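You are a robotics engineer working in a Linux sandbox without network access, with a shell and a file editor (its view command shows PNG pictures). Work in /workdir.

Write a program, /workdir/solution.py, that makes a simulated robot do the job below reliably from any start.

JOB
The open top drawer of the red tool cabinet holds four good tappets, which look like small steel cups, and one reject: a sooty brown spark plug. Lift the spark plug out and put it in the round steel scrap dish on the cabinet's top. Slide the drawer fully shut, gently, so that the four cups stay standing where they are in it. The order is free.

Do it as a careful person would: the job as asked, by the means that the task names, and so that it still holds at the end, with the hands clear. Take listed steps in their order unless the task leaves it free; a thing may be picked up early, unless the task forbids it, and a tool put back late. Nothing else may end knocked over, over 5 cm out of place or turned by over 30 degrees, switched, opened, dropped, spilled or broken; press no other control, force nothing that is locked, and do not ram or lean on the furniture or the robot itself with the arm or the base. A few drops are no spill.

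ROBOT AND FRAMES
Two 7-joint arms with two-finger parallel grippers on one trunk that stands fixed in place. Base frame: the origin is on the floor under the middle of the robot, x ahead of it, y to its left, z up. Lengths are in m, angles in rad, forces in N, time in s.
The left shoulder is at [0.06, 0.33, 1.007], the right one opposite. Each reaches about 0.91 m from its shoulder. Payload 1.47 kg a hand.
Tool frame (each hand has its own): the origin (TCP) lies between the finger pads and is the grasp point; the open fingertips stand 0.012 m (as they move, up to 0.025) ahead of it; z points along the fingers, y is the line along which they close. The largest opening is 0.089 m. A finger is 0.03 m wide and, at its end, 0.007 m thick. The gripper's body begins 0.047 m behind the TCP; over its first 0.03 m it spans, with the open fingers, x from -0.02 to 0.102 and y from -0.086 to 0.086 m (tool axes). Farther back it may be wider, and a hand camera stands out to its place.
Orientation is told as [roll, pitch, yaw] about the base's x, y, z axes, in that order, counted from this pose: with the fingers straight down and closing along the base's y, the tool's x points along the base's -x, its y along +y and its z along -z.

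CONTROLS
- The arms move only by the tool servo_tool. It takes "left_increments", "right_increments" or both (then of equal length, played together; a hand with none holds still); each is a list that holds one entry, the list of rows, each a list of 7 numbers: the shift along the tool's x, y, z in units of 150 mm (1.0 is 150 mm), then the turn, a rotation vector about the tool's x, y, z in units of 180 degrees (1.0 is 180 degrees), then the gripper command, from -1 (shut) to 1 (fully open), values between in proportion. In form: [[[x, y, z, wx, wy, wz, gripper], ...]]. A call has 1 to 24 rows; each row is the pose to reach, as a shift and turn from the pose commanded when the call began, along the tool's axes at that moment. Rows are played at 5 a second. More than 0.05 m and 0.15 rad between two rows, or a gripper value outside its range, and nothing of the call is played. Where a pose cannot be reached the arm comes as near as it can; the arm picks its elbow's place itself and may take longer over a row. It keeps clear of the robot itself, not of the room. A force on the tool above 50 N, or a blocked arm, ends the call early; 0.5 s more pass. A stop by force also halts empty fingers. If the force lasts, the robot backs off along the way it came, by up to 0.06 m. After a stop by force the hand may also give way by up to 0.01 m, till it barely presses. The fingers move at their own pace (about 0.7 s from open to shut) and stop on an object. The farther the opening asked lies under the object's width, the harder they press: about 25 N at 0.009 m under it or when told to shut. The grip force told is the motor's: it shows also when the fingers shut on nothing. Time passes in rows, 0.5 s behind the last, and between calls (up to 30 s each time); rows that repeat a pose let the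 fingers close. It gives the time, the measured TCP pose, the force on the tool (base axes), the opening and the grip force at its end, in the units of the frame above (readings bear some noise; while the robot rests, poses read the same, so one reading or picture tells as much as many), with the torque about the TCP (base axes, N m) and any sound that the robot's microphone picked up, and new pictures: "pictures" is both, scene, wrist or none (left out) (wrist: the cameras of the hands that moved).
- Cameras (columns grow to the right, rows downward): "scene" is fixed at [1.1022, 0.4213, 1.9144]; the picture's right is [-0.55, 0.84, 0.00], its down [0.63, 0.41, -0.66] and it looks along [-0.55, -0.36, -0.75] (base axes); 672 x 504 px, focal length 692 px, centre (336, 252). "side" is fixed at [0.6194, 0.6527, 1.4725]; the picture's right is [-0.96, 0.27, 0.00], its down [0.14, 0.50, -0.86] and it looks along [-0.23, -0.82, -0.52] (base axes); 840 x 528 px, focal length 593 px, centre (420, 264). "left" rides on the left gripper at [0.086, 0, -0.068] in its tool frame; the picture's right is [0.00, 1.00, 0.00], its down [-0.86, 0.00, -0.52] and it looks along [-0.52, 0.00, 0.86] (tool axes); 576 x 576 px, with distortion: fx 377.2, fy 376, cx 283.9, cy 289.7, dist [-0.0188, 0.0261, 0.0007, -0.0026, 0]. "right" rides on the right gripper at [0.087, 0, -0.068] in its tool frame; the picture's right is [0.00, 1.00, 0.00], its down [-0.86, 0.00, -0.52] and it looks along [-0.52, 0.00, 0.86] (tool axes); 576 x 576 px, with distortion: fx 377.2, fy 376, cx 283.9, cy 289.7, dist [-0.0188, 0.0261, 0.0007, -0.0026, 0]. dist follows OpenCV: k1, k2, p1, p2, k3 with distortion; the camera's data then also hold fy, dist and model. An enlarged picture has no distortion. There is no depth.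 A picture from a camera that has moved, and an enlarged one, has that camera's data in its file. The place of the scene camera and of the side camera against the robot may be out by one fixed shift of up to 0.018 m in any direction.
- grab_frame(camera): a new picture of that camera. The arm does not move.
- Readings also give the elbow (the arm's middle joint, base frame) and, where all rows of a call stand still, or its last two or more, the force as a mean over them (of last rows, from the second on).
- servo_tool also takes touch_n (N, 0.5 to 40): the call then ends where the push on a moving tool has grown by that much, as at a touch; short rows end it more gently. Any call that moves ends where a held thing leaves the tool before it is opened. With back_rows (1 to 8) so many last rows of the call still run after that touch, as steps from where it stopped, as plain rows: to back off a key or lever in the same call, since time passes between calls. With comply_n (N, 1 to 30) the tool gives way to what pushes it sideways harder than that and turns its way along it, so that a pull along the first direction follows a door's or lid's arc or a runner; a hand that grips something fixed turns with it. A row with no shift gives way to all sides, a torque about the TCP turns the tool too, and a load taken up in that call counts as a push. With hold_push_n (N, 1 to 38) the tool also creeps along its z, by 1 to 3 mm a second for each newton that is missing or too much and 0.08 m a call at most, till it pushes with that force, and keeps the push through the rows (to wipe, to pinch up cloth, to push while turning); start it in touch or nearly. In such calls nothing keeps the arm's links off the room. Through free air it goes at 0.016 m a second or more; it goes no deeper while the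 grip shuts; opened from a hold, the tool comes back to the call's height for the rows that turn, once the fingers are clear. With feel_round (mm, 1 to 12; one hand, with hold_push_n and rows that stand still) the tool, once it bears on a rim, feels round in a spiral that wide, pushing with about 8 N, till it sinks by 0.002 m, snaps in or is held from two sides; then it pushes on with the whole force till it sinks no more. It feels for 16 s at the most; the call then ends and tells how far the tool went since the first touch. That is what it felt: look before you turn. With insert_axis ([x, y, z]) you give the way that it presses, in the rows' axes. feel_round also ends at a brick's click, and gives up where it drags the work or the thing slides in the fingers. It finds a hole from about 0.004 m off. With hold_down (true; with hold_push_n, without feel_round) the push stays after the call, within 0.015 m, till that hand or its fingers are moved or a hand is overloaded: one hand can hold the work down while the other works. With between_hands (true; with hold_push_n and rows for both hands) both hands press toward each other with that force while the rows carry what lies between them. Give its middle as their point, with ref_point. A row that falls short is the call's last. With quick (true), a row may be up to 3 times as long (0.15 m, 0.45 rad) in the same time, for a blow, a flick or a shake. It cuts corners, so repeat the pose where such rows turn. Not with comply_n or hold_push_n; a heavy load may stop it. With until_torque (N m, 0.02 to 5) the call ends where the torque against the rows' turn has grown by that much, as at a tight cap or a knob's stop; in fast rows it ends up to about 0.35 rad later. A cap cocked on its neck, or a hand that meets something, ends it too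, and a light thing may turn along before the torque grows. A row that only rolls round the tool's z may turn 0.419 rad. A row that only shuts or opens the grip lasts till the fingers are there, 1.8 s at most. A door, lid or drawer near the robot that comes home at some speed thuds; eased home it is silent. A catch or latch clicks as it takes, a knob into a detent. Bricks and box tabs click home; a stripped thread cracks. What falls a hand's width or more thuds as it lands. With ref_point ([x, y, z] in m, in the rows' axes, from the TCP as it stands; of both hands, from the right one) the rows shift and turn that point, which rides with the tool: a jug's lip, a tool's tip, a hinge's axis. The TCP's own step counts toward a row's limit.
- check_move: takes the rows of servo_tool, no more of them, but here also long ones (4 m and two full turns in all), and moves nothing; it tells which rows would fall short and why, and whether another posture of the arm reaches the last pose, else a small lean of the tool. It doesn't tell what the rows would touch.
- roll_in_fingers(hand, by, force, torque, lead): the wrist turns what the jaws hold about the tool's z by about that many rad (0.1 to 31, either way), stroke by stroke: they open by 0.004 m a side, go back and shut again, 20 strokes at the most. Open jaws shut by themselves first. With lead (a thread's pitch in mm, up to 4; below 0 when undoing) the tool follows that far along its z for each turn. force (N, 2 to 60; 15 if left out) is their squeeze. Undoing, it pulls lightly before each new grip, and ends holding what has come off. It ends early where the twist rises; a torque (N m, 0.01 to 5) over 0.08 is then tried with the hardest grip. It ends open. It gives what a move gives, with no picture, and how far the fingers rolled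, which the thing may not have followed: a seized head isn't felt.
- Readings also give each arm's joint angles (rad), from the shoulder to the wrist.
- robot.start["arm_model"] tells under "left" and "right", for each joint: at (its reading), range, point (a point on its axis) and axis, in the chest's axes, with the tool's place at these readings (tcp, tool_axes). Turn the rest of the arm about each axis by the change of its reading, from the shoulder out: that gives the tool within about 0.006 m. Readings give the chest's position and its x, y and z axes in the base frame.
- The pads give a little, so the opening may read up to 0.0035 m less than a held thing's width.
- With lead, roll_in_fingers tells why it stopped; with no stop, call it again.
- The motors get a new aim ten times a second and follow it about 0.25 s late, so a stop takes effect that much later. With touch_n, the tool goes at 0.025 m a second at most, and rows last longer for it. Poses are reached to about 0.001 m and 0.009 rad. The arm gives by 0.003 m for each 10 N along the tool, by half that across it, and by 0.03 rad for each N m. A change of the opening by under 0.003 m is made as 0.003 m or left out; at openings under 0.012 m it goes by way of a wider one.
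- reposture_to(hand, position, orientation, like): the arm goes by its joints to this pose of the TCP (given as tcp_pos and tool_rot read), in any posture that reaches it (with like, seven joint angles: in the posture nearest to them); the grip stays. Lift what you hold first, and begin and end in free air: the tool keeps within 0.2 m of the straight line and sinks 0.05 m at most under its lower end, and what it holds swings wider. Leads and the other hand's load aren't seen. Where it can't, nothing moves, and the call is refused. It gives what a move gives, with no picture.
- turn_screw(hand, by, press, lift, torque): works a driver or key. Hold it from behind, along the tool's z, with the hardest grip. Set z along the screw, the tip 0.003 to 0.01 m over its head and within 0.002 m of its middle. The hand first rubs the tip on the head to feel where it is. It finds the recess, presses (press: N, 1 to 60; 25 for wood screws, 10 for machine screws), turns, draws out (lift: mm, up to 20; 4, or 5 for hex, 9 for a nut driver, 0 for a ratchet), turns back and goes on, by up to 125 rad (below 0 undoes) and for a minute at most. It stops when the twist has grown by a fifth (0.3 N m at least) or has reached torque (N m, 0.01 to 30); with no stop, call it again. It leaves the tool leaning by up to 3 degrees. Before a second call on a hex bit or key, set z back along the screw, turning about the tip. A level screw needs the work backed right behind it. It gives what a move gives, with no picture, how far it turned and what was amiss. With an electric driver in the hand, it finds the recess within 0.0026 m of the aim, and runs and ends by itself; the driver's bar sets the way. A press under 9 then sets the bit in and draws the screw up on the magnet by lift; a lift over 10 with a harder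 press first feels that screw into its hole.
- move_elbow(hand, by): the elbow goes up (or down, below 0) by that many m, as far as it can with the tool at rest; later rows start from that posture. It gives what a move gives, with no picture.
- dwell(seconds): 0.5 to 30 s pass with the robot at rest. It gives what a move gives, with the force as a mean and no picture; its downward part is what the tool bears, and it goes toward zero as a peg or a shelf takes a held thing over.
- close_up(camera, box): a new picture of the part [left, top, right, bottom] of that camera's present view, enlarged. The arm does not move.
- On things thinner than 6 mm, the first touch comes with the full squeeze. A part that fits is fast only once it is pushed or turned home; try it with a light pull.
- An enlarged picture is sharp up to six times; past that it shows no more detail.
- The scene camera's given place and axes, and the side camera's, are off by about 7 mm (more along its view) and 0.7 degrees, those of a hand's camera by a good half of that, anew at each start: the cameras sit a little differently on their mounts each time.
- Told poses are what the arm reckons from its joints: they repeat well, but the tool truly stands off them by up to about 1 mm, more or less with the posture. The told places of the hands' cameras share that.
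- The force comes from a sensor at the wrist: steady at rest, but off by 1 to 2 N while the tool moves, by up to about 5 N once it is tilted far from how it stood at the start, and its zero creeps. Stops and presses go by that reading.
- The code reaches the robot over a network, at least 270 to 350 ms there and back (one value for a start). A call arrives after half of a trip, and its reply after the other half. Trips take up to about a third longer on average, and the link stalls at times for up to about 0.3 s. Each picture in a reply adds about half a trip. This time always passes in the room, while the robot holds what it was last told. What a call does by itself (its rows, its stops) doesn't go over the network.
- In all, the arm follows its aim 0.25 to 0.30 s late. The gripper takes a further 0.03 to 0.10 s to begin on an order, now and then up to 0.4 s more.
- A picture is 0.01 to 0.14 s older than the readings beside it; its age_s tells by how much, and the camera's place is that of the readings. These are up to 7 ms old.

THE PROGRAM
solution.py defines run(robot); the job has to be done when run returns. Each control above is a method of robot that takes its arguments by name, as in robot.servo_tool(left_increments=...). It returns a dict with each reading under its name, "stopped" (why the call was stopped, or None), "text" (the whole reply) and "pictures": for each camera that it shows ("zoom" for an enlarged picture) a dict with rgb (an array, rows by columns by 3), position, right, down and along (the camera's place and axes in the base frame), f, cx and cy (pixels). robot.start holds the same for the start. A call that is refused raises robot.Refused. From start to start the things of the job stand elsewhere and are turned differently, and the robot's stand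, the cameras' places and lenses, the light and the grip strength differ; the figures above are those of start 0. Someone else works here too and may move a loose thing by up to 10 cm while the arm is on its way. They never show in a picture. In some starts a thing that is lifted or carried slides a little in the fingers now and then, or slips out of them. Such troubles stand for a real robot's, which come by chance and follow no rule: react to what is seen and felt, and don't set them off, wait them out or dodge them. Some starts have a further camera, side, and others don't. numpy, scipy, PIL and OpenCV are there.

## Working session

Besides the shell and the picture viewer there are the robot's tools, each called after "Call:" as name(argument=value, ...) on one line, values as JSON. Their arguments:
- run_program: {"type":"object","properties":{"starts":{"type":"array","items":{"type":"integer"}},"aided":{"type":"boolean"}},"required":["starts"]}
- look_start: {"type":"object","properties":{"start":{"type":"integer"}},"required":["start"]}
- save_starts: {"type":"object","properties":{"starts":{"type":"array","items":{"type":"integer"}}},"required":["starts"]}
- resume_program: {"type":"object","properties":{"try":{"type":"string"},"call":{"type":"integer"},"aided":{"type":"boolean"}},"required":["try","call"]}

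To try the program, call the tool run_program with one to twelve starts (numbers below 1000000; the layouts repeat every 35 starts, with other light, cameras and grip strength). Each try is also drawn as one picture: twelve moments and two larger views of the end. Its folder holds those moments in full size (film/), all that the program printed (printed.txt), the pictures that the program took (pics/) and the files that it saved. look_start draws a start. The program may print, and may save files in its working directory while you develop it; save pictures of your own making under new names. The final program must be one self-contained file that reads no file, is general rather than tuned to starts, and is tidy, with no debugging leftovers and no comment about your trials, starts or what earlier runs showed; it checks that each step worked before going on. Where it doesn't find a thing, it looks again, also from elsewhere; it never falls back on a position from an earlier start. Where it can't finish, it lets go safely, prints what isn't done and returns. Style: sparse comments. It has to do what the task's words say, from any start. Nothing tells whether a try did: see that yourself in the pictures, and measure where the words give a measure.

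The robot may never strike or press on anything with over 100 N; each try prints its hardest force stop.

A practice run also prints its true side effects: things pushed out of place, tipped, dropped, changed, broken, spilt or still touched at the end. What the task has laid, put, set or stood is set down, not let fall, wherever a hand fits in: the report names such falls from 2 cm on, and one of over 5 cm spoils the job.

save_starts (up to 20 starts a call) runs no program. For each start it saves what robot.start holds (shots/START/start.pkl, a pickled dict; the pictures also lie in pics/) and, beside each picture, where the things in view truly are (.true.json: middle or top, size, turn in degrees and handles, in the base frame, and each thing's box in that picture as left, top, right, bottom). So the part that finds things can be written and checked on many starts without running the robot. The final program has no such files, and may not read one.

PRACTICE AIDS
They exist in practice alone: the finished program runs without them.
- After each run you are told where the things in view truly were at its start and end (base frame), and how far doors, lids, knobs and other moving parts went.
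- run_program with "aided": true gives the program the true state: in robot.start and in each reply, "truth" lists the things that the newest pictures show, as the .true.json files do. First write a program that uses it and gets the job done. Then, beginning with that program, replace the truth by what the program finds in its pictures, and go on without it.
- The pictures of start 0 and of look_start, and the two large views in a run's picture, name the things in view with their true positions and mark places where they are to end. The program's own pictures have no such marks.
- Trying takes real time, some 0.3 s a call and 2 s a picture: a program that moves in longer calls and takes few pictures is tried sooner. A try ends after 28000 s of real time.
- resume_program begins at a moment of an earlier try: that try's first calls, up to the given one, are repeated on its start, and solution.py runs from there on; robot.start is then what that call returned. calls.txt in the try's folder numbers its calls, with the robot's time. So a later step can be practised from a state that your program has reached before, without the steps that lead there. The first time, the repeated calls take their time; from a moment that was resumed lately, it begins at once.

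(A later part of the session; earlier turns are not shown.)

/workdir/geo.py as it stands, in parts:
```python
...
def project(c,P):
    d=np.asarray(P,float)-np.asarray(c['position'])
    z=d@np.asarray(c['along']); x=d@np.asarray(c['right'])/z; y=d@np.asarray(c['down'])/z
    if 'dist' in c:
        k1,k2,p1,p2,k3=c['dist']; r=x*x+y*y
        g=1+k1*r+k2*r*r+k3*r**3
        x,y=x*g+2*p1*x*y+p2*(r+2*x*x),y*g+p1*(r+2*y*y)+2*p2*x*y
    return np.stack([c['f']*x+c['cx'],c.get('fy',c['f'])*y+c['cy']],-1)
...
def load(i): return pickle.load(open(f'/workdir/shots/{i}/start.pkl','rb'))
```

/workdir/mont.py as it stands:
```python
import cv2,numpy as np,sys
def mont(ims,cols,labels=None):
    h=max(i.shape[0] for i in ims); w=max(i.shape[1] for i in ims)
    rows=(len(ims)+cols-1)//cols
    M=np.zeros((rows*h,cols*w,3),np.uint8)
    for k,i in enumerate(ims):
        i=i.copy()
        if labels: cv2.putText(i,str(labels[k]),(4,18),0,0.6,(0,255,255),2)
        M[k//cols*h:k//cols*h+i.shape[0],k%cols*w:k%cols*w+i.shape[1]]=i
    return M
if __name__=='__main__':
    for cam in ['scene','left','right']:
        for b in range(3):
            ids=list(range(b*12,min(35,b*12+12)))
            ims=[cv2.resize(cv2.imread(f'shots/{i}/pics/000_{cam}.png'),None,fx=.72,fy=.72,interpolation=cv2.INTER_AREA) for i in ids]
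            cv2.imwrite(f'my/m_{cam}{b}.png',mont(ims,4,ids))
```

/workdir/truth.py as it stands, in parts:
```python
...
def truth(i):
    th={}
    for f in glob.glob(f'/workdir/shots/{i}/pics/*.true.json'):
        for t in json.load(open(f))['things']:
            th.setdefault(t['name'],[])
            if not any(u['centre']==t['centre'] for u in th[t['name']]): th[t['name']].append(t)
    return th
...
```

View /workdir/my/a.png

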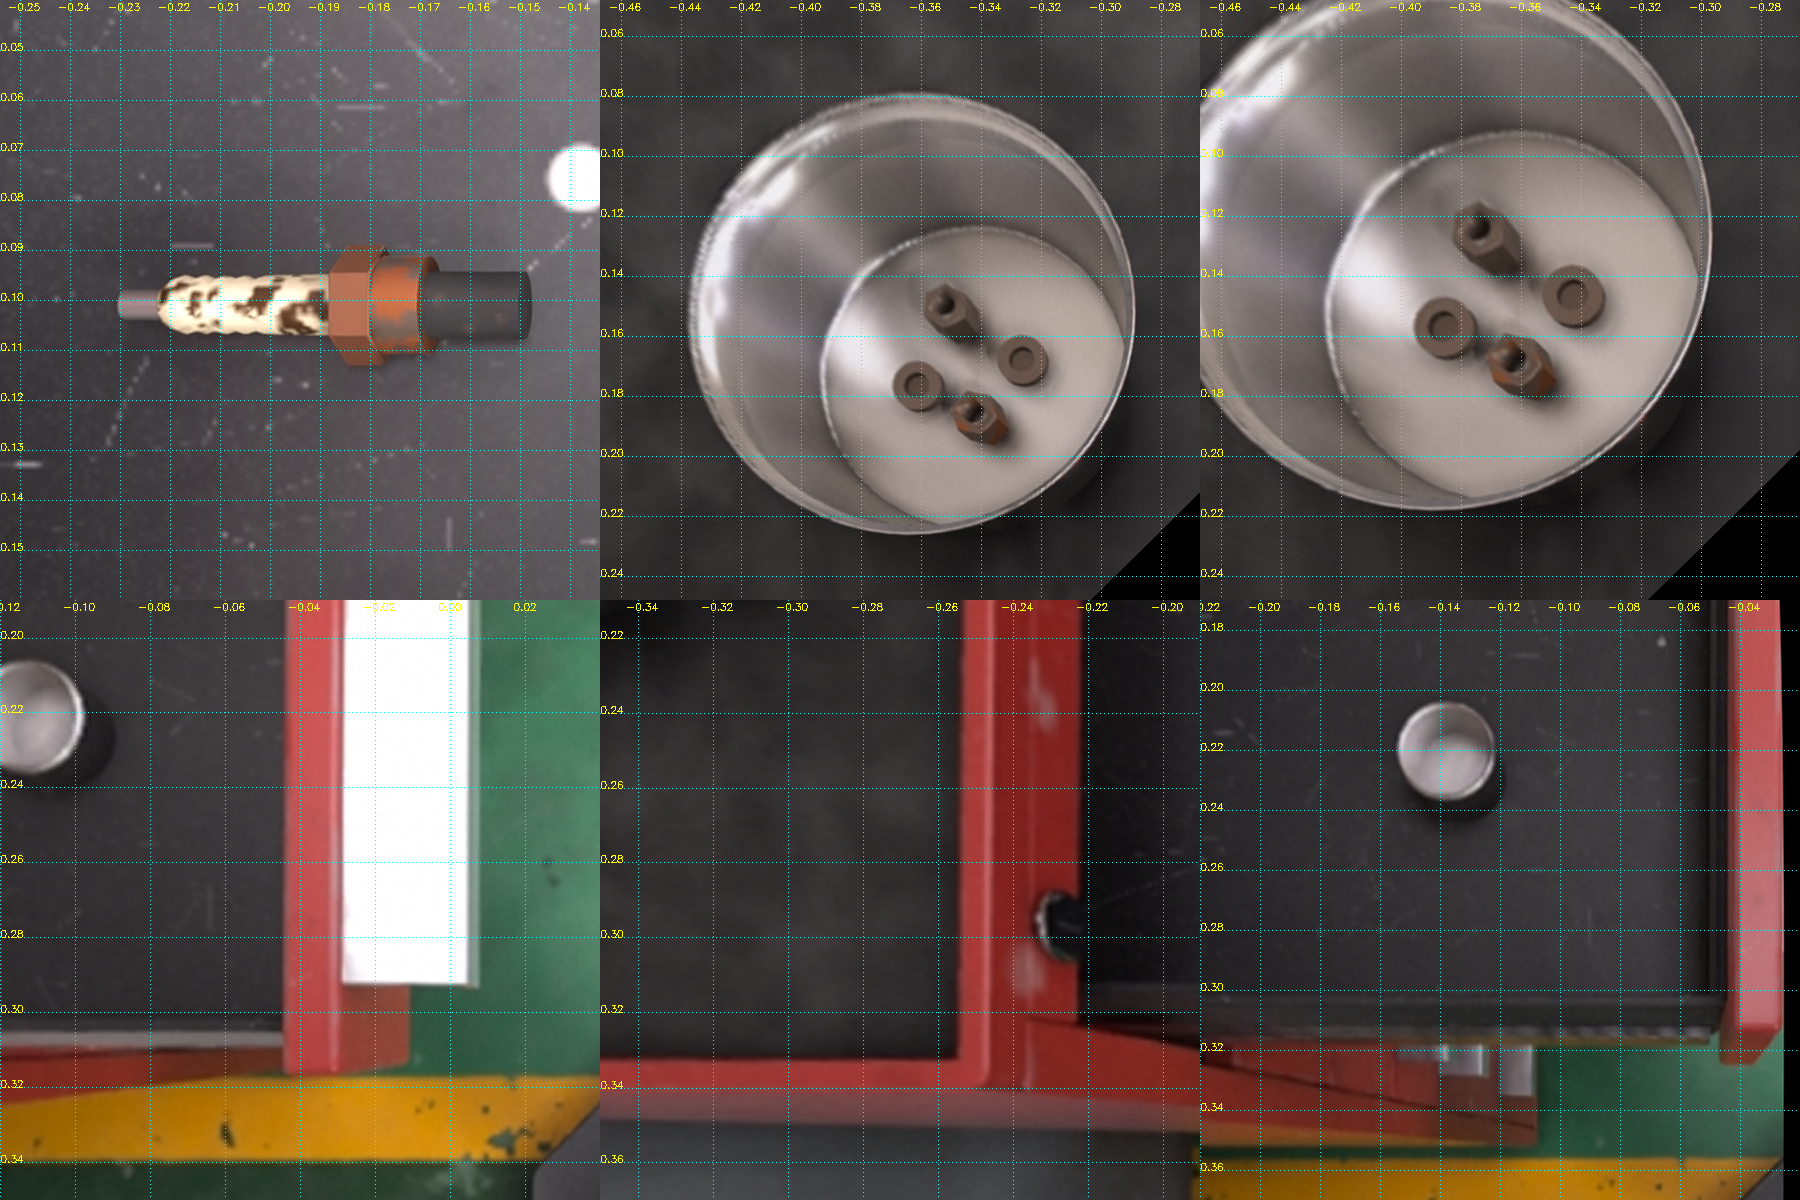

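```bash
mkdir -p /workdir/src; cd /workdir; cat > src/a_head.py <<'E'
"""Put the spark plug from the tool cabinet's top drawer into the scrap dish and shut the drawer."""
import itertools
from dataclasses import dataclass, replace

import cv2
import numpy as np
from scipy import ndimage
from scipy.spatial.transform import Rotation

HANDS = ("left", "right")
UP = np.array([0.0, 0.0, 1.0])

# Cabinet frame: u points out of the front from the top's front edge, v along that edge, z is height.
DEPTH, HALF_WIDTH, RIM_WIDTH = 0.450, 0.335, 0.007
MAT_Z, RIM_Z = 0.960, 0.970
FLOOR_Z, SIDE_Z, SIDE_V, TRAVEL = 0.837, 0.912, 0.297, 0.375
PANEL_Z, PANEL_THICK, PANEL_V = 0.930, 0.016, 0.314
HANDLE_DEPTH, HANDLE_V = 0.034, 0.290
DISH_R, DISH_Z, DISH_FLOOR_R, DISH_FLOOR_Z = 0.074, 1.002, 0.062, 0.974
SCRAP_HEIGHT, CLUTTER_HEIGHT = 0.008, 0.08
CUP_R, CUP_Z = 0.018, 0.863

# Plug sections as (from, to, radius) along its axis, from the middle of the steel body to the thread.
INSULATOR, BODY, THREAD = (-0.044, -0.009, 0.0058), (-0.009, 0.009, 0.0105), (0.009, 0.029, 0.007)
TERMINAL = (-0.053, -0.044, 0.003)
PLUG_R, PLUG_MIDDLE = 0.0105, -0.012


class Trouble(Exception):
    """A step could not be done or did not work."""


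def unit(v):
    return v / np.linalg.norm(v, axis=-1, keepdims=True)


def level(angle):
    return np.stack([np.cos(angle), np.sin(angle), np.zeros_like(angle, float)], -1)


def wrap(angle):
    return (angle + np.pi) % (2 * np.pi) - np.pi


def turn(vector):
    return Rotation.from_rotvec(vector).as_matrix()


def angle_between(a, b):
    return Rotation.from_matrix(a.T @ b).magnitude()


def ramp(x, low, high):
    return np.clip((x - low) / (high - low), 0, 1)


def disc(radius):
    return cv2.getStructuringElement(cv2.MORPH_ELLIPSE, (2 * round(radius) + 1,) * 2)


@dataclass(frozen=True)
class Cabinet:
    x: float
    y: float
    yaw: float
    opening: float

    @property
    def out(self):
        return level(self.yaw)

    @property
    def across(self):
        return level(self.yaw + np.pi / 2)

    def point(self, u, v, z):
        u, v, z = (np.asarray(c, float)[..., None] for c in (u, v, z))
        return [self.x, self.y, 0] + u * self.out + v * self.across + z * UP

    def local(self, points):
        d = points - np.array([self.x, self.y, 0])
        return d @ self.out, d @ self.across


@dataclass(frozen=True)
class Plug:
    body: np.ndarray
    axis: np.ndarray
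    place: str
    score: float

    @property
    def middle(self):
        return self.body + PLUG_MIDDLE * self.axis


# ---------------------------------------------------------------- shapes

def box(xs, ys, zs, step=0.011):
    """Points on the faces of a box."""
    axes = [np.linspace(a, b, int(np.ceil(abs(b - a) / step)) + 1) for a, b in (xs, ys, zs)]
    points = np.stack(np.meshgrid(*axes), -1).reshape(-1, 3)
    return points[(np.isin(points[:, 0], xs) | np.isin(points[:, 1], ys) | np.isin(points[:, 2], zs))]


def fingertip(width):
    """How far the fingertips stand ahead of the TCP; they swing on an arc."""
    return float(np.interp(width, [0, 0.023, 0.045, 0.067, 0.089], [0.0245, 0.0245, 0.0228, 0.019, 0.012]))


def finger_parts(width):
    half, tip = width / 2, fingertip(width)
    elbow_y = np.interp(width, [0, 0.045, 0.089], [0.054, 0.072, 0.086])
    elbow_z = np.interp(width, [0, 0.045, 0.089], [-0.036, -0.049, -0.067])
    link = np.linspace([0, half + 0.014, tip - 0.040], [0, elbow_y, elbow_z + 0.005], 6)
    link = np.vstack([link + [x, 0, z] for x in (-0.01, 0, 0.01) for z in (0, -0.02)])
    parts = [box((-0.016, 0.016), (half, half + 0.007), (tip - 0.04, tip), 0.008),
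             box((-0.014, 0.014), (half + 0.004, half + 0.014), (tip - 0.07, tip - 0.008)), link]
    return parts + [p * [1, -1, 1] for p in parts]


def hand_points(width, camera):
    housing = box((-1, 1), (-0.052, 0.052), (-0.152, -0.047), 0.013)
    housing = housing[::8]
    return housing


def plug_points(body, axis):
    side = unit(np.cross(axis, [0.3, 0.9, 0.1]))
    ring = np.array([turn(axis * a) @ side for a in np.arange(8) * np.pi / 4])
    return np.vstack([body + s * axis + radius * ring for start, end, radius in (TERMINAL, INSULATOR, BODY, THREAD)
                      for s in np.linspace(start, end, 3)])


E
python3 - <<'E'
import re
s=open('/workdir/src/a_head.py').read()
old=s[s.index('def hand_points'):s.index('def plug_points')]
new='''def hand_points(width, camera):
    """The outline of a hand in its tool frame."""
    housing = box((-0.038, 0.038), (-0.052, 0.052), (-0.19, -0.047), 0.016)
    housing[:, 0] *= np.interp(housing[:, 2], [-0.152, -0.047], [1, 0.66])
    pack = box((-0.057, -0.032), (-0.02, 0.02), (-0.12, -0.081))
    lens = box((-0.014, 0.014), (-0.014, 0.014), (-0.028, 0.003)) @ turn([0, -0.55, 0]).T + camera
    strut = np.linspace([0.036, 0, -0.115], camera + [0, 0, -0.015], 7)
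    return np.vstack(finger_parts(width) + [housing, pack, lens, strut])


'''
open('/workdir/src/a_head.py','w').write(s.replace(old,new))
E
cat > src/b_see.py <<'E'
# ---------------------------------------------------------------- seeing

class View:
    """A picture with its camera; a hand's view comes with the parts that hide some of it."""

    def __init__(self, picture, hand=None, hiding=()):
        self.cam, self.hand = picture, hand
        self.position = np.asarray(picture["position"], float)
        self.axes = np.array([picture[k] for k in ("right", "down", "along")], float)
        self.log = np.log(cv2.GaussianBlur(np.float32(picture["rgb"]), (0, 0), 0.6) + 10)
        r, g, b = cv2.split(self.log)
        self.red = ramp(r - g - 0.8 * np.maximum(g - b, 0), 0.2, 0.65).astype(np.float32)
        self.grey = (r + g + b) / 3
        free = np.ones(r.shape, np.uint8)
        for part in hiding:
            ahead = part[(part - self.position) @ self.axes[2] > 0.02]
            if len(ahead) > 2:
                cv2.fillConvexPoly(free, cv2.convexHull(np.int32(self.pixels(ahead, lens=False))), 0)
        self.free = np.float32(cv2.erode(free, disc(14)))

    def pixels(self, points, lens=True):
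        d = (points - self.position) @ self.axes.T
        depth = np.maximum(d[..., 2], 1e-3)
        x, y = d[..., 0] / depth, d[..., 1] / depth
        if lens and "dist" in self.cam:
            k1, k2, p1, p2, k3 = self.cam["dist"]
            x, y = np.clip(x, -1.2, 1.2), np.clip(y, -1.2, 1.2)
            r2 = x * x + y * y
            gain = 1 + np.clip(r2 * (k1 + r2 * (k2 + r2 * k3)), -0.15, 0.3)
            x, y = (x * gain + 2 * p1 * x * y + p2 * (r2 + 2 * x * x),
                    y * gain + 2 * p2 * x * y + p1 * (r2 + 2 * y * y))
        f = self.cam["f"]
        uv = np.stack([f * x + self.cam["cx"], self.cam.get("fy", f) * y + self.cam["cy"]], -1)
        return np.where(d[..., 2:] > 1e-3, np.clip(uv, -9999, 9999), -9999)

    def sample(self, image, points):
        """The image's values at a 2-D array of points, and which of them are in view."""
        uv = np.float32(self.pixels(points) - 0.5)
        seen = cv2.remap(self.free, uv, None, cv2.INTER_LINEAR) > 0.99
        return cv2.remap(image, uv, None, cv2.INTER_LINEAR, borderMode=cv2.BORDER_REPLICATE), seen


def plane(cabinet, us, vs, z, step):
    u, v = np.meshgrid(np.arange(*us, step), np.arange(*vs, step))
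    return cabinet.point(u, v, z)


def patch(cabinet, centre, half, z, step):
    u, v = cabinet.local(centre)
    return plane(cabinet, (u - half, u + half), (v - half, v + half), z, step)


def correlate(image, kernel):
    return cv2.filter2D(np.float32(image), -1, np.float32(kernel), borderType=cv2.BORDER_CONSTANT)


def best_cell(score):
    return np.unravel_index(np.argmax(score), score.shape)


def drawer_evidence(views, cabinet):
    """The most likely opening, by the red panel with the bright handle ahead of it."""
    step = 0.002
    strip = plane(cabinet, (-0.04, TRAVEL + 0.08), (-0.27, 0.27), PANEL_Z, step)[::5]
    total = np.zeros(strip.shape[1])
    for view in views:
        red, seen = view.sample(view.red, strip)
        grey, _ = view.sample(view.grey, strip)
        bright = ramp(grey - np.median(view.grey), 0, 0.4) * (1 - red)
        panel = np.roll(ndimage.uniform_filter1d(red * seen, 5, axis=1), 4, axis=1)
        handle = np.roll(ndimage.uniform_filter1d(bright * seen, 11, axis=1), -7, axis=1)
        line = (panel * handle).mean(0)
        total += ndimage.gaussian_filter1d(line, 2) if view.hand else 1.5 * ndimage.gaussian_filter1d(line, 7)
    k = np.argmax(total[10:-20]) + 10
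    return total[k], -0.04 + k * step


def find_cabinet(views):
    """Search the room for the top: a red frame round a dark mat, with the drawer on one long side."""
    step = 0.008
    room = plane(Cabinet(0, 0, 0, 0), (-0.6, 1.6), (-1.5, 1.5), RIM_Z, step)
    rim, mat = np.zeros((2,) + room.shape[:2], np.float32)
    for view in views:
        red, seen = view.sample(cv2.dilate(view.red, disc(2)), room)
        colour, _ = view.sample(view.log, room)
        plain = (np.ptp(colour, axis=-1) < 0.3) & (colour.mean(-1) < np.log(115))
        rim += cv2.GaussianBlur(cv2.dilate(red * seen, disc(1 if view.hand else 2)), (0, 0), 1)
        mat += seen * (plain - 0.5 - 2 * red)
    k = np.arange(-54, 55) * step
    x, y = np.meshgrid(k, k)
    guesses = []
    for yaw in np.radians(np.arange(0, 180, 2.0)):
        u, v = x * np.cos(yaw) + y * np.sin(yaw), y * np.cos(yaw) - x * np.sin(yaw)
        inside = np.minimum(DEPTH / 2 - abs(u), HALF_WIDTH - abs(v))
        frame, middle = np.maximum(0, 1 - abs(inside - 0.004) / step), inside > 0.035
        score = correlate(rim, frame / frame.sum()) + 0.7 * correlate(mat, middle / middle.sum())
        cell = best_cell(score)
        guesses.append((score[cell], yaw, room[cell]))
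    score, yaw, centre = max(guesses, key=lambda g: g[0])
    options = []
    for front in (yaw, yaw + np.pi):
        cabinet = Cabinet(*(centre + level(front) * DEPTH / 2)[:2], front, 0)
        evidence, opening = drawer_evidence(views, cabinet)
        options.append((evidence, replace(cabinet, opening=opening)))
    evidence, cabinet = max(options, key=lambda o: o[0])
    if score < 0.5 or evidence < 0.08:
        return None
    for span in (0.03, 0.015, 0.008):
        cabinet, _ = fit_cabinet(views, cabinet, span)
    return cabinet


def red_edges(cabinet, eye):
    """Lines where the red paint ends as seen from the eye: (u, v, z, normal, belongs to the drawer)."""
    eye = np.array(cabinet.local(eye))
    long, short = np.arange(-0.31, 0.311, 0.01), np.arange(-DEPTH + 0.02, -0.019, 0.01)
    for normal, offset in (((1, 0), 0), ((-1, 0), DEPTH), ((0, 1), HALF_WIDTH), ((0, -1), HALF_WIDTH)):
        normal = np.array(normal)
        within = eye @ normal < offset - RIM_WIDTH
        lines = [(offset - RIM_WIDTH, MAT_Z if within else RIM_Z, -normal)]
        if within:
            lines.append((offset, RIM_Z, normal))
        for distance, z, facing in lines:
            u, v = (distance * normal[0] + 0 * long, long) if normal[0] else (short, distance * normal[1] + 0 * short)
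            yield u, v, z, facing, False
    along = long[abs(long) < HANDLE_V - 0.015]
    if cabinet.opening > 0.03 or eye[0] > 0:
        yield cabinet.opening + 0 * along, along, PANEL_Z - 0.002, np.array([1, 0]), True
    if cabinet.opening > 0.08 and eye[0] > cabinet.opening:
        yield cabinet.opening - PANEL_THICK + 0 * along, along, PANEL_Z, np.array([-1, 0]), True


def fit_cabinet(views, cabinet, span):
    """Refine the pose and the opening on the red edges; also tell how many drawer points agree."""
    offsets = np.arange(-span - 0.003, span + 0.003, 0.0005)
    rows, errors, weights = [], [], []
    for view in views:
        for u, v, z, (nu, nv), drawer in red_edges(cabinet, view.position):
            points = cabinet.point(u[:, None] + nu * offsets, v[:, None] + nv * offsets, z)
            red, seen = view.sample(view.red, points)
            drop = -ndimage.gaussian_filter1d(red, 3, axis=1, order=1)
            k = np.argmax(drop, axis=1)
            good = seen.all(1) & (drop.max(1) > 0.03) & (abs(offsets[k]) < span)
            rows.append(np.stack([nu + 0 * u, nv + 0 * u, nv * u - nu * v, nu * drawer + 0 * u], 1)[good])
            errors.append(offsets[k][good])
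            distance = np.linalg.norm(points[good, 0] - view.position, axis=1)
            weights.append((1 if view.hand else 0.05) / (0.3 + distance) ** 2)
    rows, errors, weights = np.vstack(rows), np.concatenate(errors), np.concatenate(weights)
    change = np.zeros(4)
    for scale in np.geomspace(span, 0.004, 6):
        w = weights / (1 + ((errors - rows @ change) / scale) ** 2)
        prior = np.diag([0.5, 0.5, 0.1, 0.5])
        change = np.linalg.solve(rows.T * w @ rows + prior, rows.T * w @ errors)
    agreeing = np.sum((rows[:, 3] != 0) & (abs(errors - rows @ change) < 0.003))
    x, y, _ = cabinet.point(change[0], change[1], 0)
    return Cabinet(x, y, cabinet.yaw + change[2], cabinet.opening + change[3]), agreeing


def ring_score(view, points, radius, step, visible=True):
    """For each point, how much of a circle round it is an edge from bright to dark."""
    grey, seen = view.sample(view.grey, points)
    seen = cv2.erode(np.uint8(seen & visible), disc(2))
    grey = cv2.GaussianBlur(grey, (0, 0), 1.2)
    gy, gx = np.gradient(grey)
    size = np.hypot(gx, gy) + 0.03
    k = np.arange(-round(radius / step) - 3, round(radius / step) + 4)
    x, y = np.meshgrid(k, k)
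    r = np.hypot(x, y) + 1e-6
    ring = np.exp(-0.5 * (r - radius / step) ** 2)
    ring /= ring.sum()
    edge = -correlate(gx / size * seen, ring * x / r) - correlate(gy / size * seen, ring * y / r)
    return edge / np.maximum(correlate(seen, ring), 0.55)


def find_dish(view, cabinet):
    step = 0.002
    points = plane(cabinet, (-DEPTH - 0.06, 0.06), (-HALF_WIDTH - 0.06, HALF_WIDTH + 0.06), DISH_Z, step)
    score = ring_score(view, points, DISH_R, step)
    u, v = cabinet.local(points)
    score[(u > -0.02) | (u < 0.02 - DEPTH) | (abs(v) > HALF_WIDTH - 0.02)] = 0
    cell = best_cell(score)
    return points[cell], score[cell]


def open_to(view, cabinet, points):
    """Which points of the drawer are not hidden from the view by the cabinet."""
    rise = (view.position - points) / (view.position[2] - points[..., 2:])
    u_rim, _ = cabinet.local(points + rise * (RIM_Z - points[..., 2:]))
    u_panel, _ = cabinet.local(points + rise * (PANEL_Z - points[..., 2:]))
    _, v_side = cabinet.local(points + rise * (SIDE_Z - points[..., 2:]))
    return (u_rim > 0) & (u_panel > 0) & (u_panel < cabinet.opening - PANEL_THICK) & (abs(v_side) < SIDE_V + 0.01)


def find_cups(view, cabinet):
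    step = 0.001
    points = plane(cabinet, (-0.06, cabinet.opening + 0.01), (-PANEL_V, PANEL_V), CUP_Z, step)
    score = ring_score(view, points, CUP_R, step, open_to(view, cabinet, points))
    peaks = (score > 0.4) & (score == cv2.dilate(score, disc(25)))
    return list(points[peaks])


def plug_kernels(angle, step):
    k = np.arange(-round(0.056 / step), round(0.056 / step) + 1) * step
    x, y = np.meshgrid(k, k)
    s, t = x * np.cos(angle) + y * np.sin(angle), abs(y * np.cos(angle) - x * np.sin(angle))

    def section(start, end, radius):
        return ramp(np.minimum(np.minimum(s - start, end - s), radius - t), -step / 2, step / 2)

    body, insulator, thread = section(*BODY), section(*INSULATOR), section(*THREAD)
    around = section(-0.05, 0.02, 0.018) - section(-0.046, -0.008, 0.008) - section(-0.011, 0.011, 0.013)
    return [m / m.sum() for m in (body, insulator, thread, np.maximum(around, 0))]


def match_plug(view, cabinet, points, allowed, step):
    """The best match of a rusty body between a cream insulator and a dark thread: (body, axis, score)."""
    colour, seen = view.sample(view.log, points)
    seen &= allowed
    if seen.sum() < 500:
        return None
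    colour = colour - np.median(colour[seen], axis=0)
    r, g, b = cv2.split(colour)
    rust = ramp(r - g, 0.12, 0.35) * ramp(g - b - 0.25 * (r - g), 0, 0.1) * seen
    cream = ramp(np.minimum(r - b, 1.6 * (g - b)), 0.05, 0.2) * (1 - ramp(r - g, 0.3, 0.5)) * seen
    seeds = cv2.blur(np.float32(rust), (round(0.014 / step),) * 2)
    cells = np.argwhere((seeds > 0.2) & (seeds == cv2.dilate(seeds, disc(0.008 / step))))
    cells = sorted(cells, key=lambda c: -seeds[tuple(c)])[:8]
    pad, reach = round(0.056 / step), round(0.007 / step)
    shine = ramp(g - np.median(g[seen]), 0.1, 0.6) * seen
    layers = [np.pad(np.float32(m), pad + reach) for m in (rust, cream, shine, np.maximum(rust, cream))]

    def attempt(cell, angle):
        size = 2 * (pad + reach) + 1
        rusty, creamy, shiny, warm = (m[cell[0]:cell[0] + size, cell[1]:cell[1] + size] for m in layers)
        body, insulator, thread, around = np.float32(plug_kernels(angle, step))

        def mean(image, kernel):
            return cv2.matchTemplate(image, kernel, cv2.TM_CCORR)

        score = (np.sqrt(np.maximum(mean(rusty, body) * mean(creamy, insulator), 0))
                 - mean(warm, around) - 0.3 * mean(np.maximum(warm, shiny), thread))
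        shift = best_cell(score)
        return score[shift], angle, tuple(np.clip(cell + shift - reach, 0, np.array(seen.shape) - 1))

    tries = [attempt(cell, angle) for cell in cells for angle in np.radians(np.arange(0, 360, 12.0))]
    if not tries:
        return None
    _, angle, cell = max(tries)
    score, angle, cell = max(attempt(np.array(cell), angle + a) for a in np.radians(np.arange(-9, 10, 1.5)))
    return points[cell], level(cabinet.yaw + angle), score


def find_plug(view, cabinet, place, dish):
    step = 0.001
    if place == "drawer":
        points = plane(cabinet, (-0.15, cabinet.opening), (-PANEL_V, PANEL_V), FLOOR_Z + PLUG_R, step)
        allowed = open_to(view, cabinet, points)
    elif place == "dish":
        points = patch(cabinet, dish, 0.09, DISH_FLOOR_Z + PLUG_R + 0.002, step)
        allowed = np.linalg.norm((points - dish)[..., :2], axis=-1) < DISH_R - 0.006
    else:
        points = plane(cabinet, (-DEPTH, 0), (-HALF_WIDTH, HALF_WIDTH), MAT_Z + PLUG_R, step)
        allowed = np.linalg.norm((points - dish)[..., :2], axis=-1) > DISH_R
    match = match_plug(view, cabinet, points, allowed, step)
    return match and Plug(match[0], match[1], place, match[2])


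E
cat > tsee.py <<'E'
import time,sys
exec(open('src/a_head.py').read()+open('src/b_see.py').read())
from truth import truth,frame
import pickle
R0=np.diag([-1.,1,-1])
def views_of(s):
    out={}
    for n,p in s['pictures'].items():
        if n in HANDS:
            q=np.array(s[n+'_tcp_pos']);R=Rotation.from_euler('xyz',s[n+'_tool_rot']).as_matrix()@R0
            out[n]=View(p,n,[q+x@R.T for x in finger_parts(s[n+'_gripper_width'])])
        else: out[n]=View(p)
    return out
def true_cab(th):
    h,a,b=frame(th); d=th['top tool cabinet drawer'][0]['now']
    o=h-a*(d+.032)
    return Cabinet(o[0],o[1],np.arctan2(a[1],a[0]),d)
if __name__=='__main__':
  E=[]
  for i in range(35):
    s=pickle.load(open(f'shots/{i}/start.pkl','rb')); th=truth(i); T=true_cab(th)
    V=views_of(s); t=time.time()
    c=find_cabinet([v for n,v in V.items() if n!='side' or i%2]); dt=time.time()-t
    if c is None: print(i,'none'); continue
    e=[*T.local(np.array([c.x,c.y,0])),wrap(c.yaw-T.yaw),c.opening-T.opening]; E.append(e)
    line='%2d %s %.1fs'%(i,np.round(e,4),dt)
    D=np.array(th['steel parts dish'][0]['centre']); P=np.array(th['sooty spark plug'][0]['centre'])
    for n,v in V.items():
        d,sc=find_dish(v,c); p=find_plug(v,c,'drawer',D); cups=find_cups(v,c)
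        line+=' | %s d%.2f/%2.0f'%(n[:2],sc,1000*np.linalg.norm((d-D)[:2]))+(' p%.2f/%2.0f/%2.0f'%(p.score,1000*np.linalg.norm((p.middle-P)[:2]),np.degrees(np.arccos(min(1,p.axis@T.out)))) if p else ' p-')+' c%d'%len(cups)
    print(line,'%.1f'%(time.time()-t))
  print(np.mean(E,0),np.std(E,0))
E
python3 tsee.py
```

```text
 0 [ 0.0025  0.007  -0.0013  0.0005] 0.8s | sc d0.85/10 p0.76/11/ 1 c7 | ri d0.85/11 p0.75/12/ 2 c2 | le d0.39/380 p0.76/ 2/ 0 c4 | si d0.58/19 p0.72/18/ 2 c3 1.9
 1 [-0.0017  0.0063 -0.0022 -0.0006] 0.9s | sc d0.78/13 p0.65/ 5/ 1 c3 | ri d0.86/ 3 p0.72/ 2/ 0 c4 | le d0.43/355 p0.77/ 4/ 2 c4 | si d0.78/13 p0.72/15/ 1 c4 2.5
 2 [ 0.0005 -0.0178 -0.0014 -0.0019] 0.8s | sc d0.82/ 5 p0.76/ 9/ 1 c6 | ri d0.62/ 7 p0.76/ 7/ 0 c2 | le d0.00/679 p0.61/ 5/ 1 c2 | si d0.73/15 p0.68/13/ 3 c8 1.9
 3 [ 0.0101  0.0047  0.0106 -0.004 ] 0.9s | sc d0.85/15 p0.80/12/ 2 c2 | ri d0.52/11 p0.57/ 4/ 4 c3 | le d0.28/325 p0.73/ 7/ 1 c4 | si d0.76/14 p0.70/11/ 1 c4 2.3
 4 [-0.0023  0.0017  0.0043  0.005 ] 0.8s | sc d0.70/ 8 p0.84/ 5/ 0 c5 | ri d0.82/ 1 p0.80/ 2/ 1 c4 | le d0.38/324 p0.79/ 3/ 3 c4 | si d0.80/25 p0.66/15/ 0 c4 1.9
 5 [-0.0061 -0.0064  0.0061  0.0048] 0.9s | sc d0.86/17 p0.35/14/ 0 c2 | ri d0.60/13 p0.67/12/ 3 c2 | le d0.44/377 p0.76/ 5/ 0 c4 | si d0.85/ 3 p0.83/ 6/ 2 c3 1.9
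 6 [-0.0002  0.0018  0.0047  0.0035] 0.7s | sc d0.82/12 p0.49/10/ 2 c3 | ri d0.30/ 7 p- c0 | le d0.79/ 4 p0.81/ 4/ 0 c3 | si d0.79/ 6 p0.79/ 5/ 1 c4 1.6
 7 [-0.002   0.0027 -0.0019  0.0161] 0.8s | sc d0.49/30 p0.80/18/ 0 c2 | ri d0.85/ 4 p0.73/ 1/ 0 c6 | le d0.43/362 p0.71/18/ 2 c4 | si d0.66/12 p0.69/17/ 0 c4 1.8
 8 [ 0.0113  0.001  -0.0017 -0.0028] 0.7s | sc d0.80/16 p0.81/18/ 0 c3 | ri d0.48/21 p0.73/12/ 2 c4 | le d0.42/379 p0.77/10/ 0 c4 | si d0.76/17 p0.37/23/72 c4 1.8
 9 [0.0014 0.0024 0.0035 0.002 ] 0.8s | sc d0.85/ 7 p0.77/10/ 0 c4 | ri d0.72/ 5 p- c2 | le d0.39/329 p0.70/ 4/ 1 c4 | si d0.68/17 p0.69/19/ 0 c4 1.6
10 [-0.0048 -0.0023 -0.0002  0.0015] 0.7s | sc d0.84/14 p0.84/13/ 2 c3 | ri d0.52/10 p0.80/ 7/ 0 c3 | le d0.00/306 p0.75/ 5/ 0 c2 | si d0.76/ 6 p0.77/ 4/ 0 c5 1.6
11 [-0.0097 -0.0038 -0.0021  0.0043] 0.7s | sc d0.78/13 p0.82/19/ 0 c2 | ri d0.69/13 p0.70/ 6/ 0 c1 | le d0.34/399 p0.69/ 8/ 0 c4 | si d0.84/23 p0.72/19/ 3 c4 1.8
12 [ 0.0003 -0.002  -0.0073 -0.0021] 0.7s | sc d0.76/25 p0.74/24/ 1 c4 | ri d0.82/12 p0.76/ 7/ 2 c2 | le d0.64/ 2 p0.75/ 3/ 0 c4 | si d0.82/14 p0.81/17/ 2 c2 1.5
13 [-0.0025  0.0032 -0.0046  0.0028] 0.7s | sc d0.74/17 p0.68/18/ 6 c4 | ri d0.78/ 8 p0.65/ 2/ 8 c4 | le d0.35/440 p0.71/ 3/ 2 c4 | si d0.77/18 p0.71/10/ 1 c4 1.6
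14 [-0.0014  0.0011  0.0171  0.0064] 0.6s | sc d0.81/ 5 p0.80/ 5/ 1 c4 | ri d0.54/12 p0.75/ 5/ 4 c4 | le d0.38/356 p0.77/ 5/ 1 c5 | si d0.78/15 p0.72/12/ 2 c9 1.8
15 [-0.0022  0.0052  0.0014  0.0011] 0.7s | sc d0.78/ 5 p0.78/ 3/ 3 c2 | ri d0.74/ 6 p0.78/ 2/ 3 c4 | le d0.40/407 p0.74/ 6/ 0 c4 | si d0.51/10 p0.74/12/ 0 c4 1.5
16 [-0.0092  0.0028 -0.0068  0.0021] 0.6s | sc d0.57/26 p0.66/24/ 0 c4 | ri d0.52/ 8 p0.77/ 6/ 0 c4 | le d0.00/522 p- c2 | si d0.75/ 5 p0.62/ 5/ 2 c5 1.4
17 [-0.001   0.0056 -0.0096 -0.0074] 0.7s | sc d0.74/32 p0.76/34/ 2 c4 | ri d0.85/10 p0.73/ 7/ 1 c1 | le d0.33/489 p0.70/18/ 1 c4 | si d0.65/19 p0.73/22/ 1 c4 2.1
18 [ 0.0089  0.0188  0.0049 -0.0043] 0.6s | sc d0.39/434 p0.75/20/ 2 c3 | ri d0.71/11 p0.70/ 9/ 1 c6 | le d0.44/406 p0.76/ 7/ 0 c5 | si d0.78/17 p0.48/19/ 0 c4 2.0
19 [-0.0006 -0.0009  0.0088  0.0023] 0.7s | sc d0.65/10 p0.77/ 7/ 1 c2 | ri d0.83/ 8 p0.81/ 5/ 1 c4 | le d0.72/ 5 p0.73/ 1/ 1 c4 | si d0.82/32 p0.46/32/ 8 c5 1.5
20 [-0.0018  0.0018  0.0076  0.0025] 0.6s | sc d0.62/22 p0.79/23/ 0 c3 | ri d0.77/ 8 p0.70/ 6/ 1 c3 | le d0.37/446 p0.77/ 3/ 0 c4 | si d0.56/14 p0.73/11/ 0 c4 1.5
21 [-0.0085 -0.0125 -0.0022  0.0028] 0.7s | sc d0.80/18 p0.77/18/ 1 c4 | ri d0.72/ 9 p0.68/ 4/ 2 c2 | le d0.41/390 p0.77/10/ 0 c4 | si d0.77/18 p0.71/15/ 3 c5 1.6
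22 [-0.0059 -0.0093 -0.0136  0.0012] 0.6s | sc d0.65/13 p0.76/ 8/ 1 c3 | ri d0.70/ 2 p0.74/ 4/ 1 c2 | le d0.42/247 p0.72/ 8/ 1 c4 | si d0.81/12 p0.58/14/ 4 c4 1.5
23 [-0.0026 -0.0019  0.0015  0.0029] 0.7s | sc d0.83/13 p0.75/18/ 3 c4 | ri d0.55/10 p0.74/ 7/ 0 c1 | le d0.75/ 4 p0.71/ 1/ 0 c4 | si d0.83/15 p0.81/18/ 2 c5 1.6
24 [-0.007  -0.0195 -0.0108  0.0041] 0.6s | sc d0.82/ 9 p0.75/ 5/ 2 c2 | ri d0.76/ 5 p0.69/ 6/ 1 c2 | le d0.43/400 p0.71/ 9/ 1 c4 | si d0.81/ 8 p0.80/ 9/ 1 c4 1.5
25 [ 0.0024  0.004  -0.0025 -0.0041] 0.6s | sc d0.53/30 p0.68/32/ 3 c3 | ri d0.82/ 9 p0.80/ 6/ 2 c3 | le d0.42/300 p0.81/ 5/ 0 c4 | si d0.79/11 p0.47/17/ 1 c3 1.5
26 [-0.0102 -0.0146  0.0013  0.0056] 0.6s | sc d0.76/14 p0.83/12/ 0 c3 | ri d0.51/16 p0.68/ 8/ 3 c3 | le d0.38/263 p0.74/ 7/ 1 c4 | si d0.80/10 p0.68/10/ 2 c4 1.5
27 [ 0.0004 -0.008   0.0072  0.0008] 0.6s | sc d0.84/17 p0.74/15/ 0 c3 | ri d0.79/ 2 p0.64/ 2/ 3 c2 | le d0.40/308 p0.67/ 6/ 2 c4 | si d0.81/14 p0.76/14/ 1 c3 1.5
28 [-0.0096 -0.0072 -0.0082  0.0045] 0.6s | sc d0.76/13 p0.82/12/ 1 c2 | ri d0.71/10 p0.65/10/ 3 c2 | le d0.44/420 p0.71/ 7/ 0 c4 | si d0.81/11 p0.63/13/ 4 c4 1.4
29 [-0.0043  0.0074  0.0026  0.004 ] 0.7s | sc d0.81/10 p0.77/11/ 0 c3 | ri d0.75/ 8 p0.68/ 8/ 3 c2 | le d0.32/371 p0.71/ 7/ 1 c4 | si d0.83/11 p0.36/13/ 0 c3 1.6
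30 [ 0.005  -0.0031  0.0112 -0.0019] 0.7s | sc d0.85/ 9 p0.84/ 8/ 1 c2 | ri d0.83/ 7 p0.78/ 6/ 2 c3 | le d0.29/250 p0.79/ 7/ 1 c4 | si d0.79/12 p0.73/ 8/ 1 c4 1.9
31 [-0.0045 -0.0215  0.0014  0.0033] 0.7s | sc d0.82/21 p0.85/17/ 1 c2 | ri d0.78/ 8 p0.74/ 8/ 0 c2 | le d0.36/453 p0.72/ 8/ 0 c4 | si d0.80/ 8 p0.39/12/ 1 c4 1.7
32 [-0.0024  0.0043  0.0002 -0.0006] 0.7s | sc d0.78/19 p0.58/22/ 1 c3 | ri d0.61/11 p0.73/ 9/ 0 c4 | le d0.76/ 3 p0.74/ 1/ 2 c3 | si d0.67/11 p0.64/ 5/ 0 c4 1.9
33 [-0.0036  0.0096  0.0045  0.0039] 0.8s | sc d0.83/24 p0.82/23/ 1 c4 | ri d0.79/ 2 p0.74/ 3/ 3 c3 | le d0.38/336 p0.79/ 7/ 0 c4 | si d0.72/16 p0.30/ 8/174 c4 1.7
34 [-0.0061 -0.0205  0.0012  0.0061] 0.7s | sc d0.82/22 p0.68/18/ 5 c4 | ri d0.63/ 5 p0.69/ 2/ 3 c1 | le d0.38/348 p0.79/ 6/ 0 c4 | si d0.81/14 p0.45/15/ 3 c4 1.7
[-0.0019217  -0.00171372  0.00067897  0.00183874] [0.00517979 0.00906099 0.00646716 0.00407415]
```

```bash
cd /workdir; cat > t2.py <<'E'
from tsee import *
from mont import mont
ims=[]
for i,n in [(0,'left'),(0,'right'),(7,'left'),(8,'right'),(17,'left'),(2,'right')]:
    s=pickle.load(open(f'shots/{i}/start.pkl','rb')); v=views_of(s)[n]
    q=np.array(s[n+'_tcp_pos']);R=Rotation.from_euler('xyz',s[n+'_tool_rot']).as_matrix()@R0
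    print(i,n,np.round(R.T@(v.position-q),4),np.round(v.axes@R,3).tolist(),v.cam['f'],v.cam['cx'],v.cam['cy'],v.cam['dist'],s[n+'_gripper_width'])
    im=(255*(v.cam['rgb'][320:,:,::-1]/255.)**.6).astype(np.uint8); im=cv2.resize(im,None,fx=1.7,fy=1.7,interpolation=cv2.INTER_CUBIC)
    for sg in (1,-1):
        c=np.array([[x,sg*y,z] for x in(-.016,.016) for y in(.0444,.0514) for z in(-.028,.012)])
        uv=(v.pixels(q+c@R.T)-[0,320])*1.7
        for a in range(8):
            for b in (1,2,4):
                if not a&b: cv2.line(im,tuple(np.int32(uv[a])),tuple(np.int32(uv[a|b])),(0,255,255),1)
    ims.append(im)
cv2.imwrite('my/a.png',mont(ims,2))
for i in range(35):
    s=pickle.load(open(f'shots/{i}/start.pkl','rb')); print(i,s['left_joint angles'],s['right_joint angles'])
E
python3 t2.py
```

```text
0 left [ 0.0876 -0.0004 -0.067 ] [[0.002, 1.0, -0.0], [-0.856, 0.001, -0.516], [-0.516, 0.001, 0.856]] 377.2 283.9 289.7 [-0.0188  0.0261  0.0007 -0.0026  0.    ] 0.0888
0 right [ 0.0879 -0.0012 -0.0686] [[0.001, 1.0, -0.001], [-0.856, 0.0, -0.517], [-0.517, 0.001, 0.856]] 377.2 283.9 289.7 [-0.0188  0.0261  0.0007 -0.0026  0.    ] 0.0888
7 left [ 0.0873 -0.0006 -0.0671] [[0.0, 1.0, 0.0], [-0.855, 0.0, -0.518], [-0.518, -0.0, 0.855]] 377.2 283.9 289.7 [-0.0188  0.0261  0.0007 -0.0026  0.    ] 0.0888
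8 right [ 0.0872  0.0016 -0.0685] [[-0.002, 1.0, 0.001], [-0.856, -0.001, -0.516], [-0.516, -0.002, 0.856]] 377.2 283.9 289.7 [-0.0188  0.0261  0.0007 -0.0026  0.    ] 0.0888
17 left [ 0.0874  0.0004 -0.067 ] [[-0.001, 1.0, 0.001], [-0.856, 0.0, -0.517], [-0.517, -0.001, 0.856]] 377.2 283.9 289.7 [-0.0188  0.0261  0.0007 -0.0026  0.    ] 0.0888
2 right [ 0.0878  0.0005 -0.0684] [[-0.001, 1.0, -0.0], [-0.856, -0.001, -0.518], [-0.518, 0.0, 0.856]] 377.2 283.9 289.7 [-0.0188  0.0261  0.0007 -0.0026  0.    ] 0.0888
0 [0.911, -0.469, -0.295, 1.641, -0.145, 1.95, -2.55] [0.731, -0.129, 0.056, 1.23, 0.007, 2.04, -2.353]
1 [0.754, -0.265, -0.176, 1.438, -0.051, 1.965, -2.578] [1.108, -0.288, -0.412, 1.541, -0.119, 1.864, -2.464]
2 [0.827, 0.033, 0.157, 1.346, -0.005, 1.763, -2.159] [-1.372, -0.442, 0.567, 1.464, 0.262, 2.044, 2.416]
3 [1.201, -0.494, -0.45, 1.6, -0.227, 1.983, -2.435] [0.644, -0.206, 0.072, 1.253, 0.017, 2.093, -2.419]
4 [0.721, -0.412, -0.178, 1.628, -0.073, 1.92, -2.611] [0.867, -0.194, -0.225, 1.447, -0.045, 1.883, -2.51]
5 [1.497, -0.588, -0.572, 1.595, -0.342, 2.033, -2.29] [0.665, -0.25, 0.075, 1.433, 0.019, 1.958, -2.396]
6 [-0.904, -0.614, 0.309, 1.576, 0.211, 2.147, 2.609] [0.88, 0.054, 0.073, 1.189, -0.003, 1.897, -2.189]
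7 [0.906, -0.393, -0.14, 1.463, -0.063, 2.07, -2.393] [1.196, -0.265, -0.487, 1.405, -0.134, 1.969, -2.471]
8 [0.929, -0.328, -0.161, 1.297, -0.065, 2.164, -2.402] [0.986, -0.269, -0.309, 1.648, -0.082, 1.751, -2.468]
9 [0.922, -0.407, -0.154, 1.424, -0.07, 2.117, -2.398] [0.745, -0.197, -0.096, 1.593, -0.019, 1.744, -2.496]
10 [0.981, 0.138, 0.009, 1.084, -0.002, 1.92, -2.152] [-1.15, -0.737, 0.335, 1.689, 0.264, 2.143, 2.389]
11 [0.824, -0.29, -0.07, 1.391, -0.023, 2.04, -2.396] [0.873, -0.241, -0.215, 1.632, -0.051, 1.745, -2.487]
12 [0.984, -0.377, -0.192, 1.368, -0.084, 2.14, -2.381] [0.698, -0.23, 0.051, 1.382, 0.012, 1.991, -2.389]
13 [0.918, -0.48, -0.15, 1.529, -0.08, 2.087, -2.398] [0.62, -0.12, 0.017, 1.403, 0.002, 1.859, -2.503]
14 [0.864, -0.394, -0.26, 1.621, -0.103, 1.904, -2.55] [0.977, -0.23, -0.332, 1.4, -0.08, 1.957, -2.517]
15 [0.906, -0.309, -0.154, 1.237, -0.058, 2.21, -2.417] [0.831, -0.195, -0.194, 1.459, -0.038, 1.873, -2.513]
16 [0.644, -0.086, 0.251, 1.477, 0.021, 1.749, -2.243] [-1.093, -0.658, 0.319, 1.567, 0.241, 2.196, 2.452]
17 [0.86, -0.337, -0.124, 1.295, -0.051, 2.182, -2.428] [0.731, -0.185, 0.073, 1.435, 0.014, 1.894, -2.335]
18 [0.81, -0.319, -0.068, 1.422, -0.023, 2.039, -2.407] [1.269, -0.407, -0.511, 1.716, -0.199, 1.782, -2.391]
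19 [0.883, -0.4, -0.131, 1.435, -0.059, 2.101, -2.41] [0.618, -0.134, 0.002, 1.395, 0.0, 1.883, -2.522]
20 [1.342, -0.377, -0.559, 1.48, -0.213, 1.976, -2.41] [0.651, -0.237, 0.112, 1.499, 0.028, 1.88, -2.374]
21 [0.883, -0.401, -0.276, 1.59, -0.115, 1.937, -2.555] [0.672, -0.298, 0.056, 1.492, 0.016, 1.946, -2.416]
22 [0.82, -0.349, -0.103, 1.304, -0.042, 2.183, -2.443] [0.693, -0.244, 0.061, 1.449, 0.016, 1.936, -2.382]
23 [0.899, -0.401, -0.145, 1.36, -0.07, 2.178, -2.417] [0.567, -0.113, 0.075, 1.419, 0.009, 1.836, -2.499]
24 [1.155, -0.473, -0.428, 1.52, -0.213, 2.049, -2.47] [0.738, -0.195, 0.035, 1.34, 0.005, 1.995, -2.374]
25 [0.962, -0.51, -0.325, 1.625, -0.173, 2.0, -2.538] [0.686, -0.157, 0.07, 1.236, 0.014, 2.063, -2.381]
26 [0.918, -0.38, -0.141, 1.475, -0.061, 2.04, -2.384] [0.667, -0.194, 0.065, 1.253, 0.014, 2.08, -2.407]
27 [0.908, -0.356, -0.15, 1.328, -0.063, 2.164, -2.409] [0.679, -0.201, 0.082, 1.354, 0.016, 1.988, -2.379]
28 [1.52, -0.529, -0.6, 1.525, -0.325, 2.042, -2.307] [0.696, -0.183, 0.028, 1.185, 0.007, 2.138, -2.414]
29 [1.157, -0.414, -0.44, 1.398, -0.201, 2.112, -2.496] [1.108, -0.295, -0.41, 1.543, -0.122, 1.868, -2.466]
30 [0.812, -0.555, -0.248, 1.74, -0.14, 1.939, -2.592] [0.607, -0.115, 0.063, 1.511, 0.007, 1.745, -2.47]
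31 [0.803, -0.342, -0.063, 1.461, -0.031, 2.025, -2.403] [0.679, -0.133, 0.082, 1.19, 0.009, 2.086, -2.374]
32 [0.874, -0.36, -0.267, 1.545, -0.099, 1.941, -2.555] [0.791, -0.175, -0.161, 1.422, -0.03, 1.892, -2.52]
33 [1.239, -0.4, -0.49, 1.569, -0.195, 1.923, -2.426] [0.925, -0.223, -0.279, 1.456, -0.065, 1.901, -2.51]
34 [1.206, -0.314, -0.482, 1.501, -0.152, 1.915, -2.449] [0.766, -0.321, -0.031, 1.461, -0.01, 1.997, -2.41]
```

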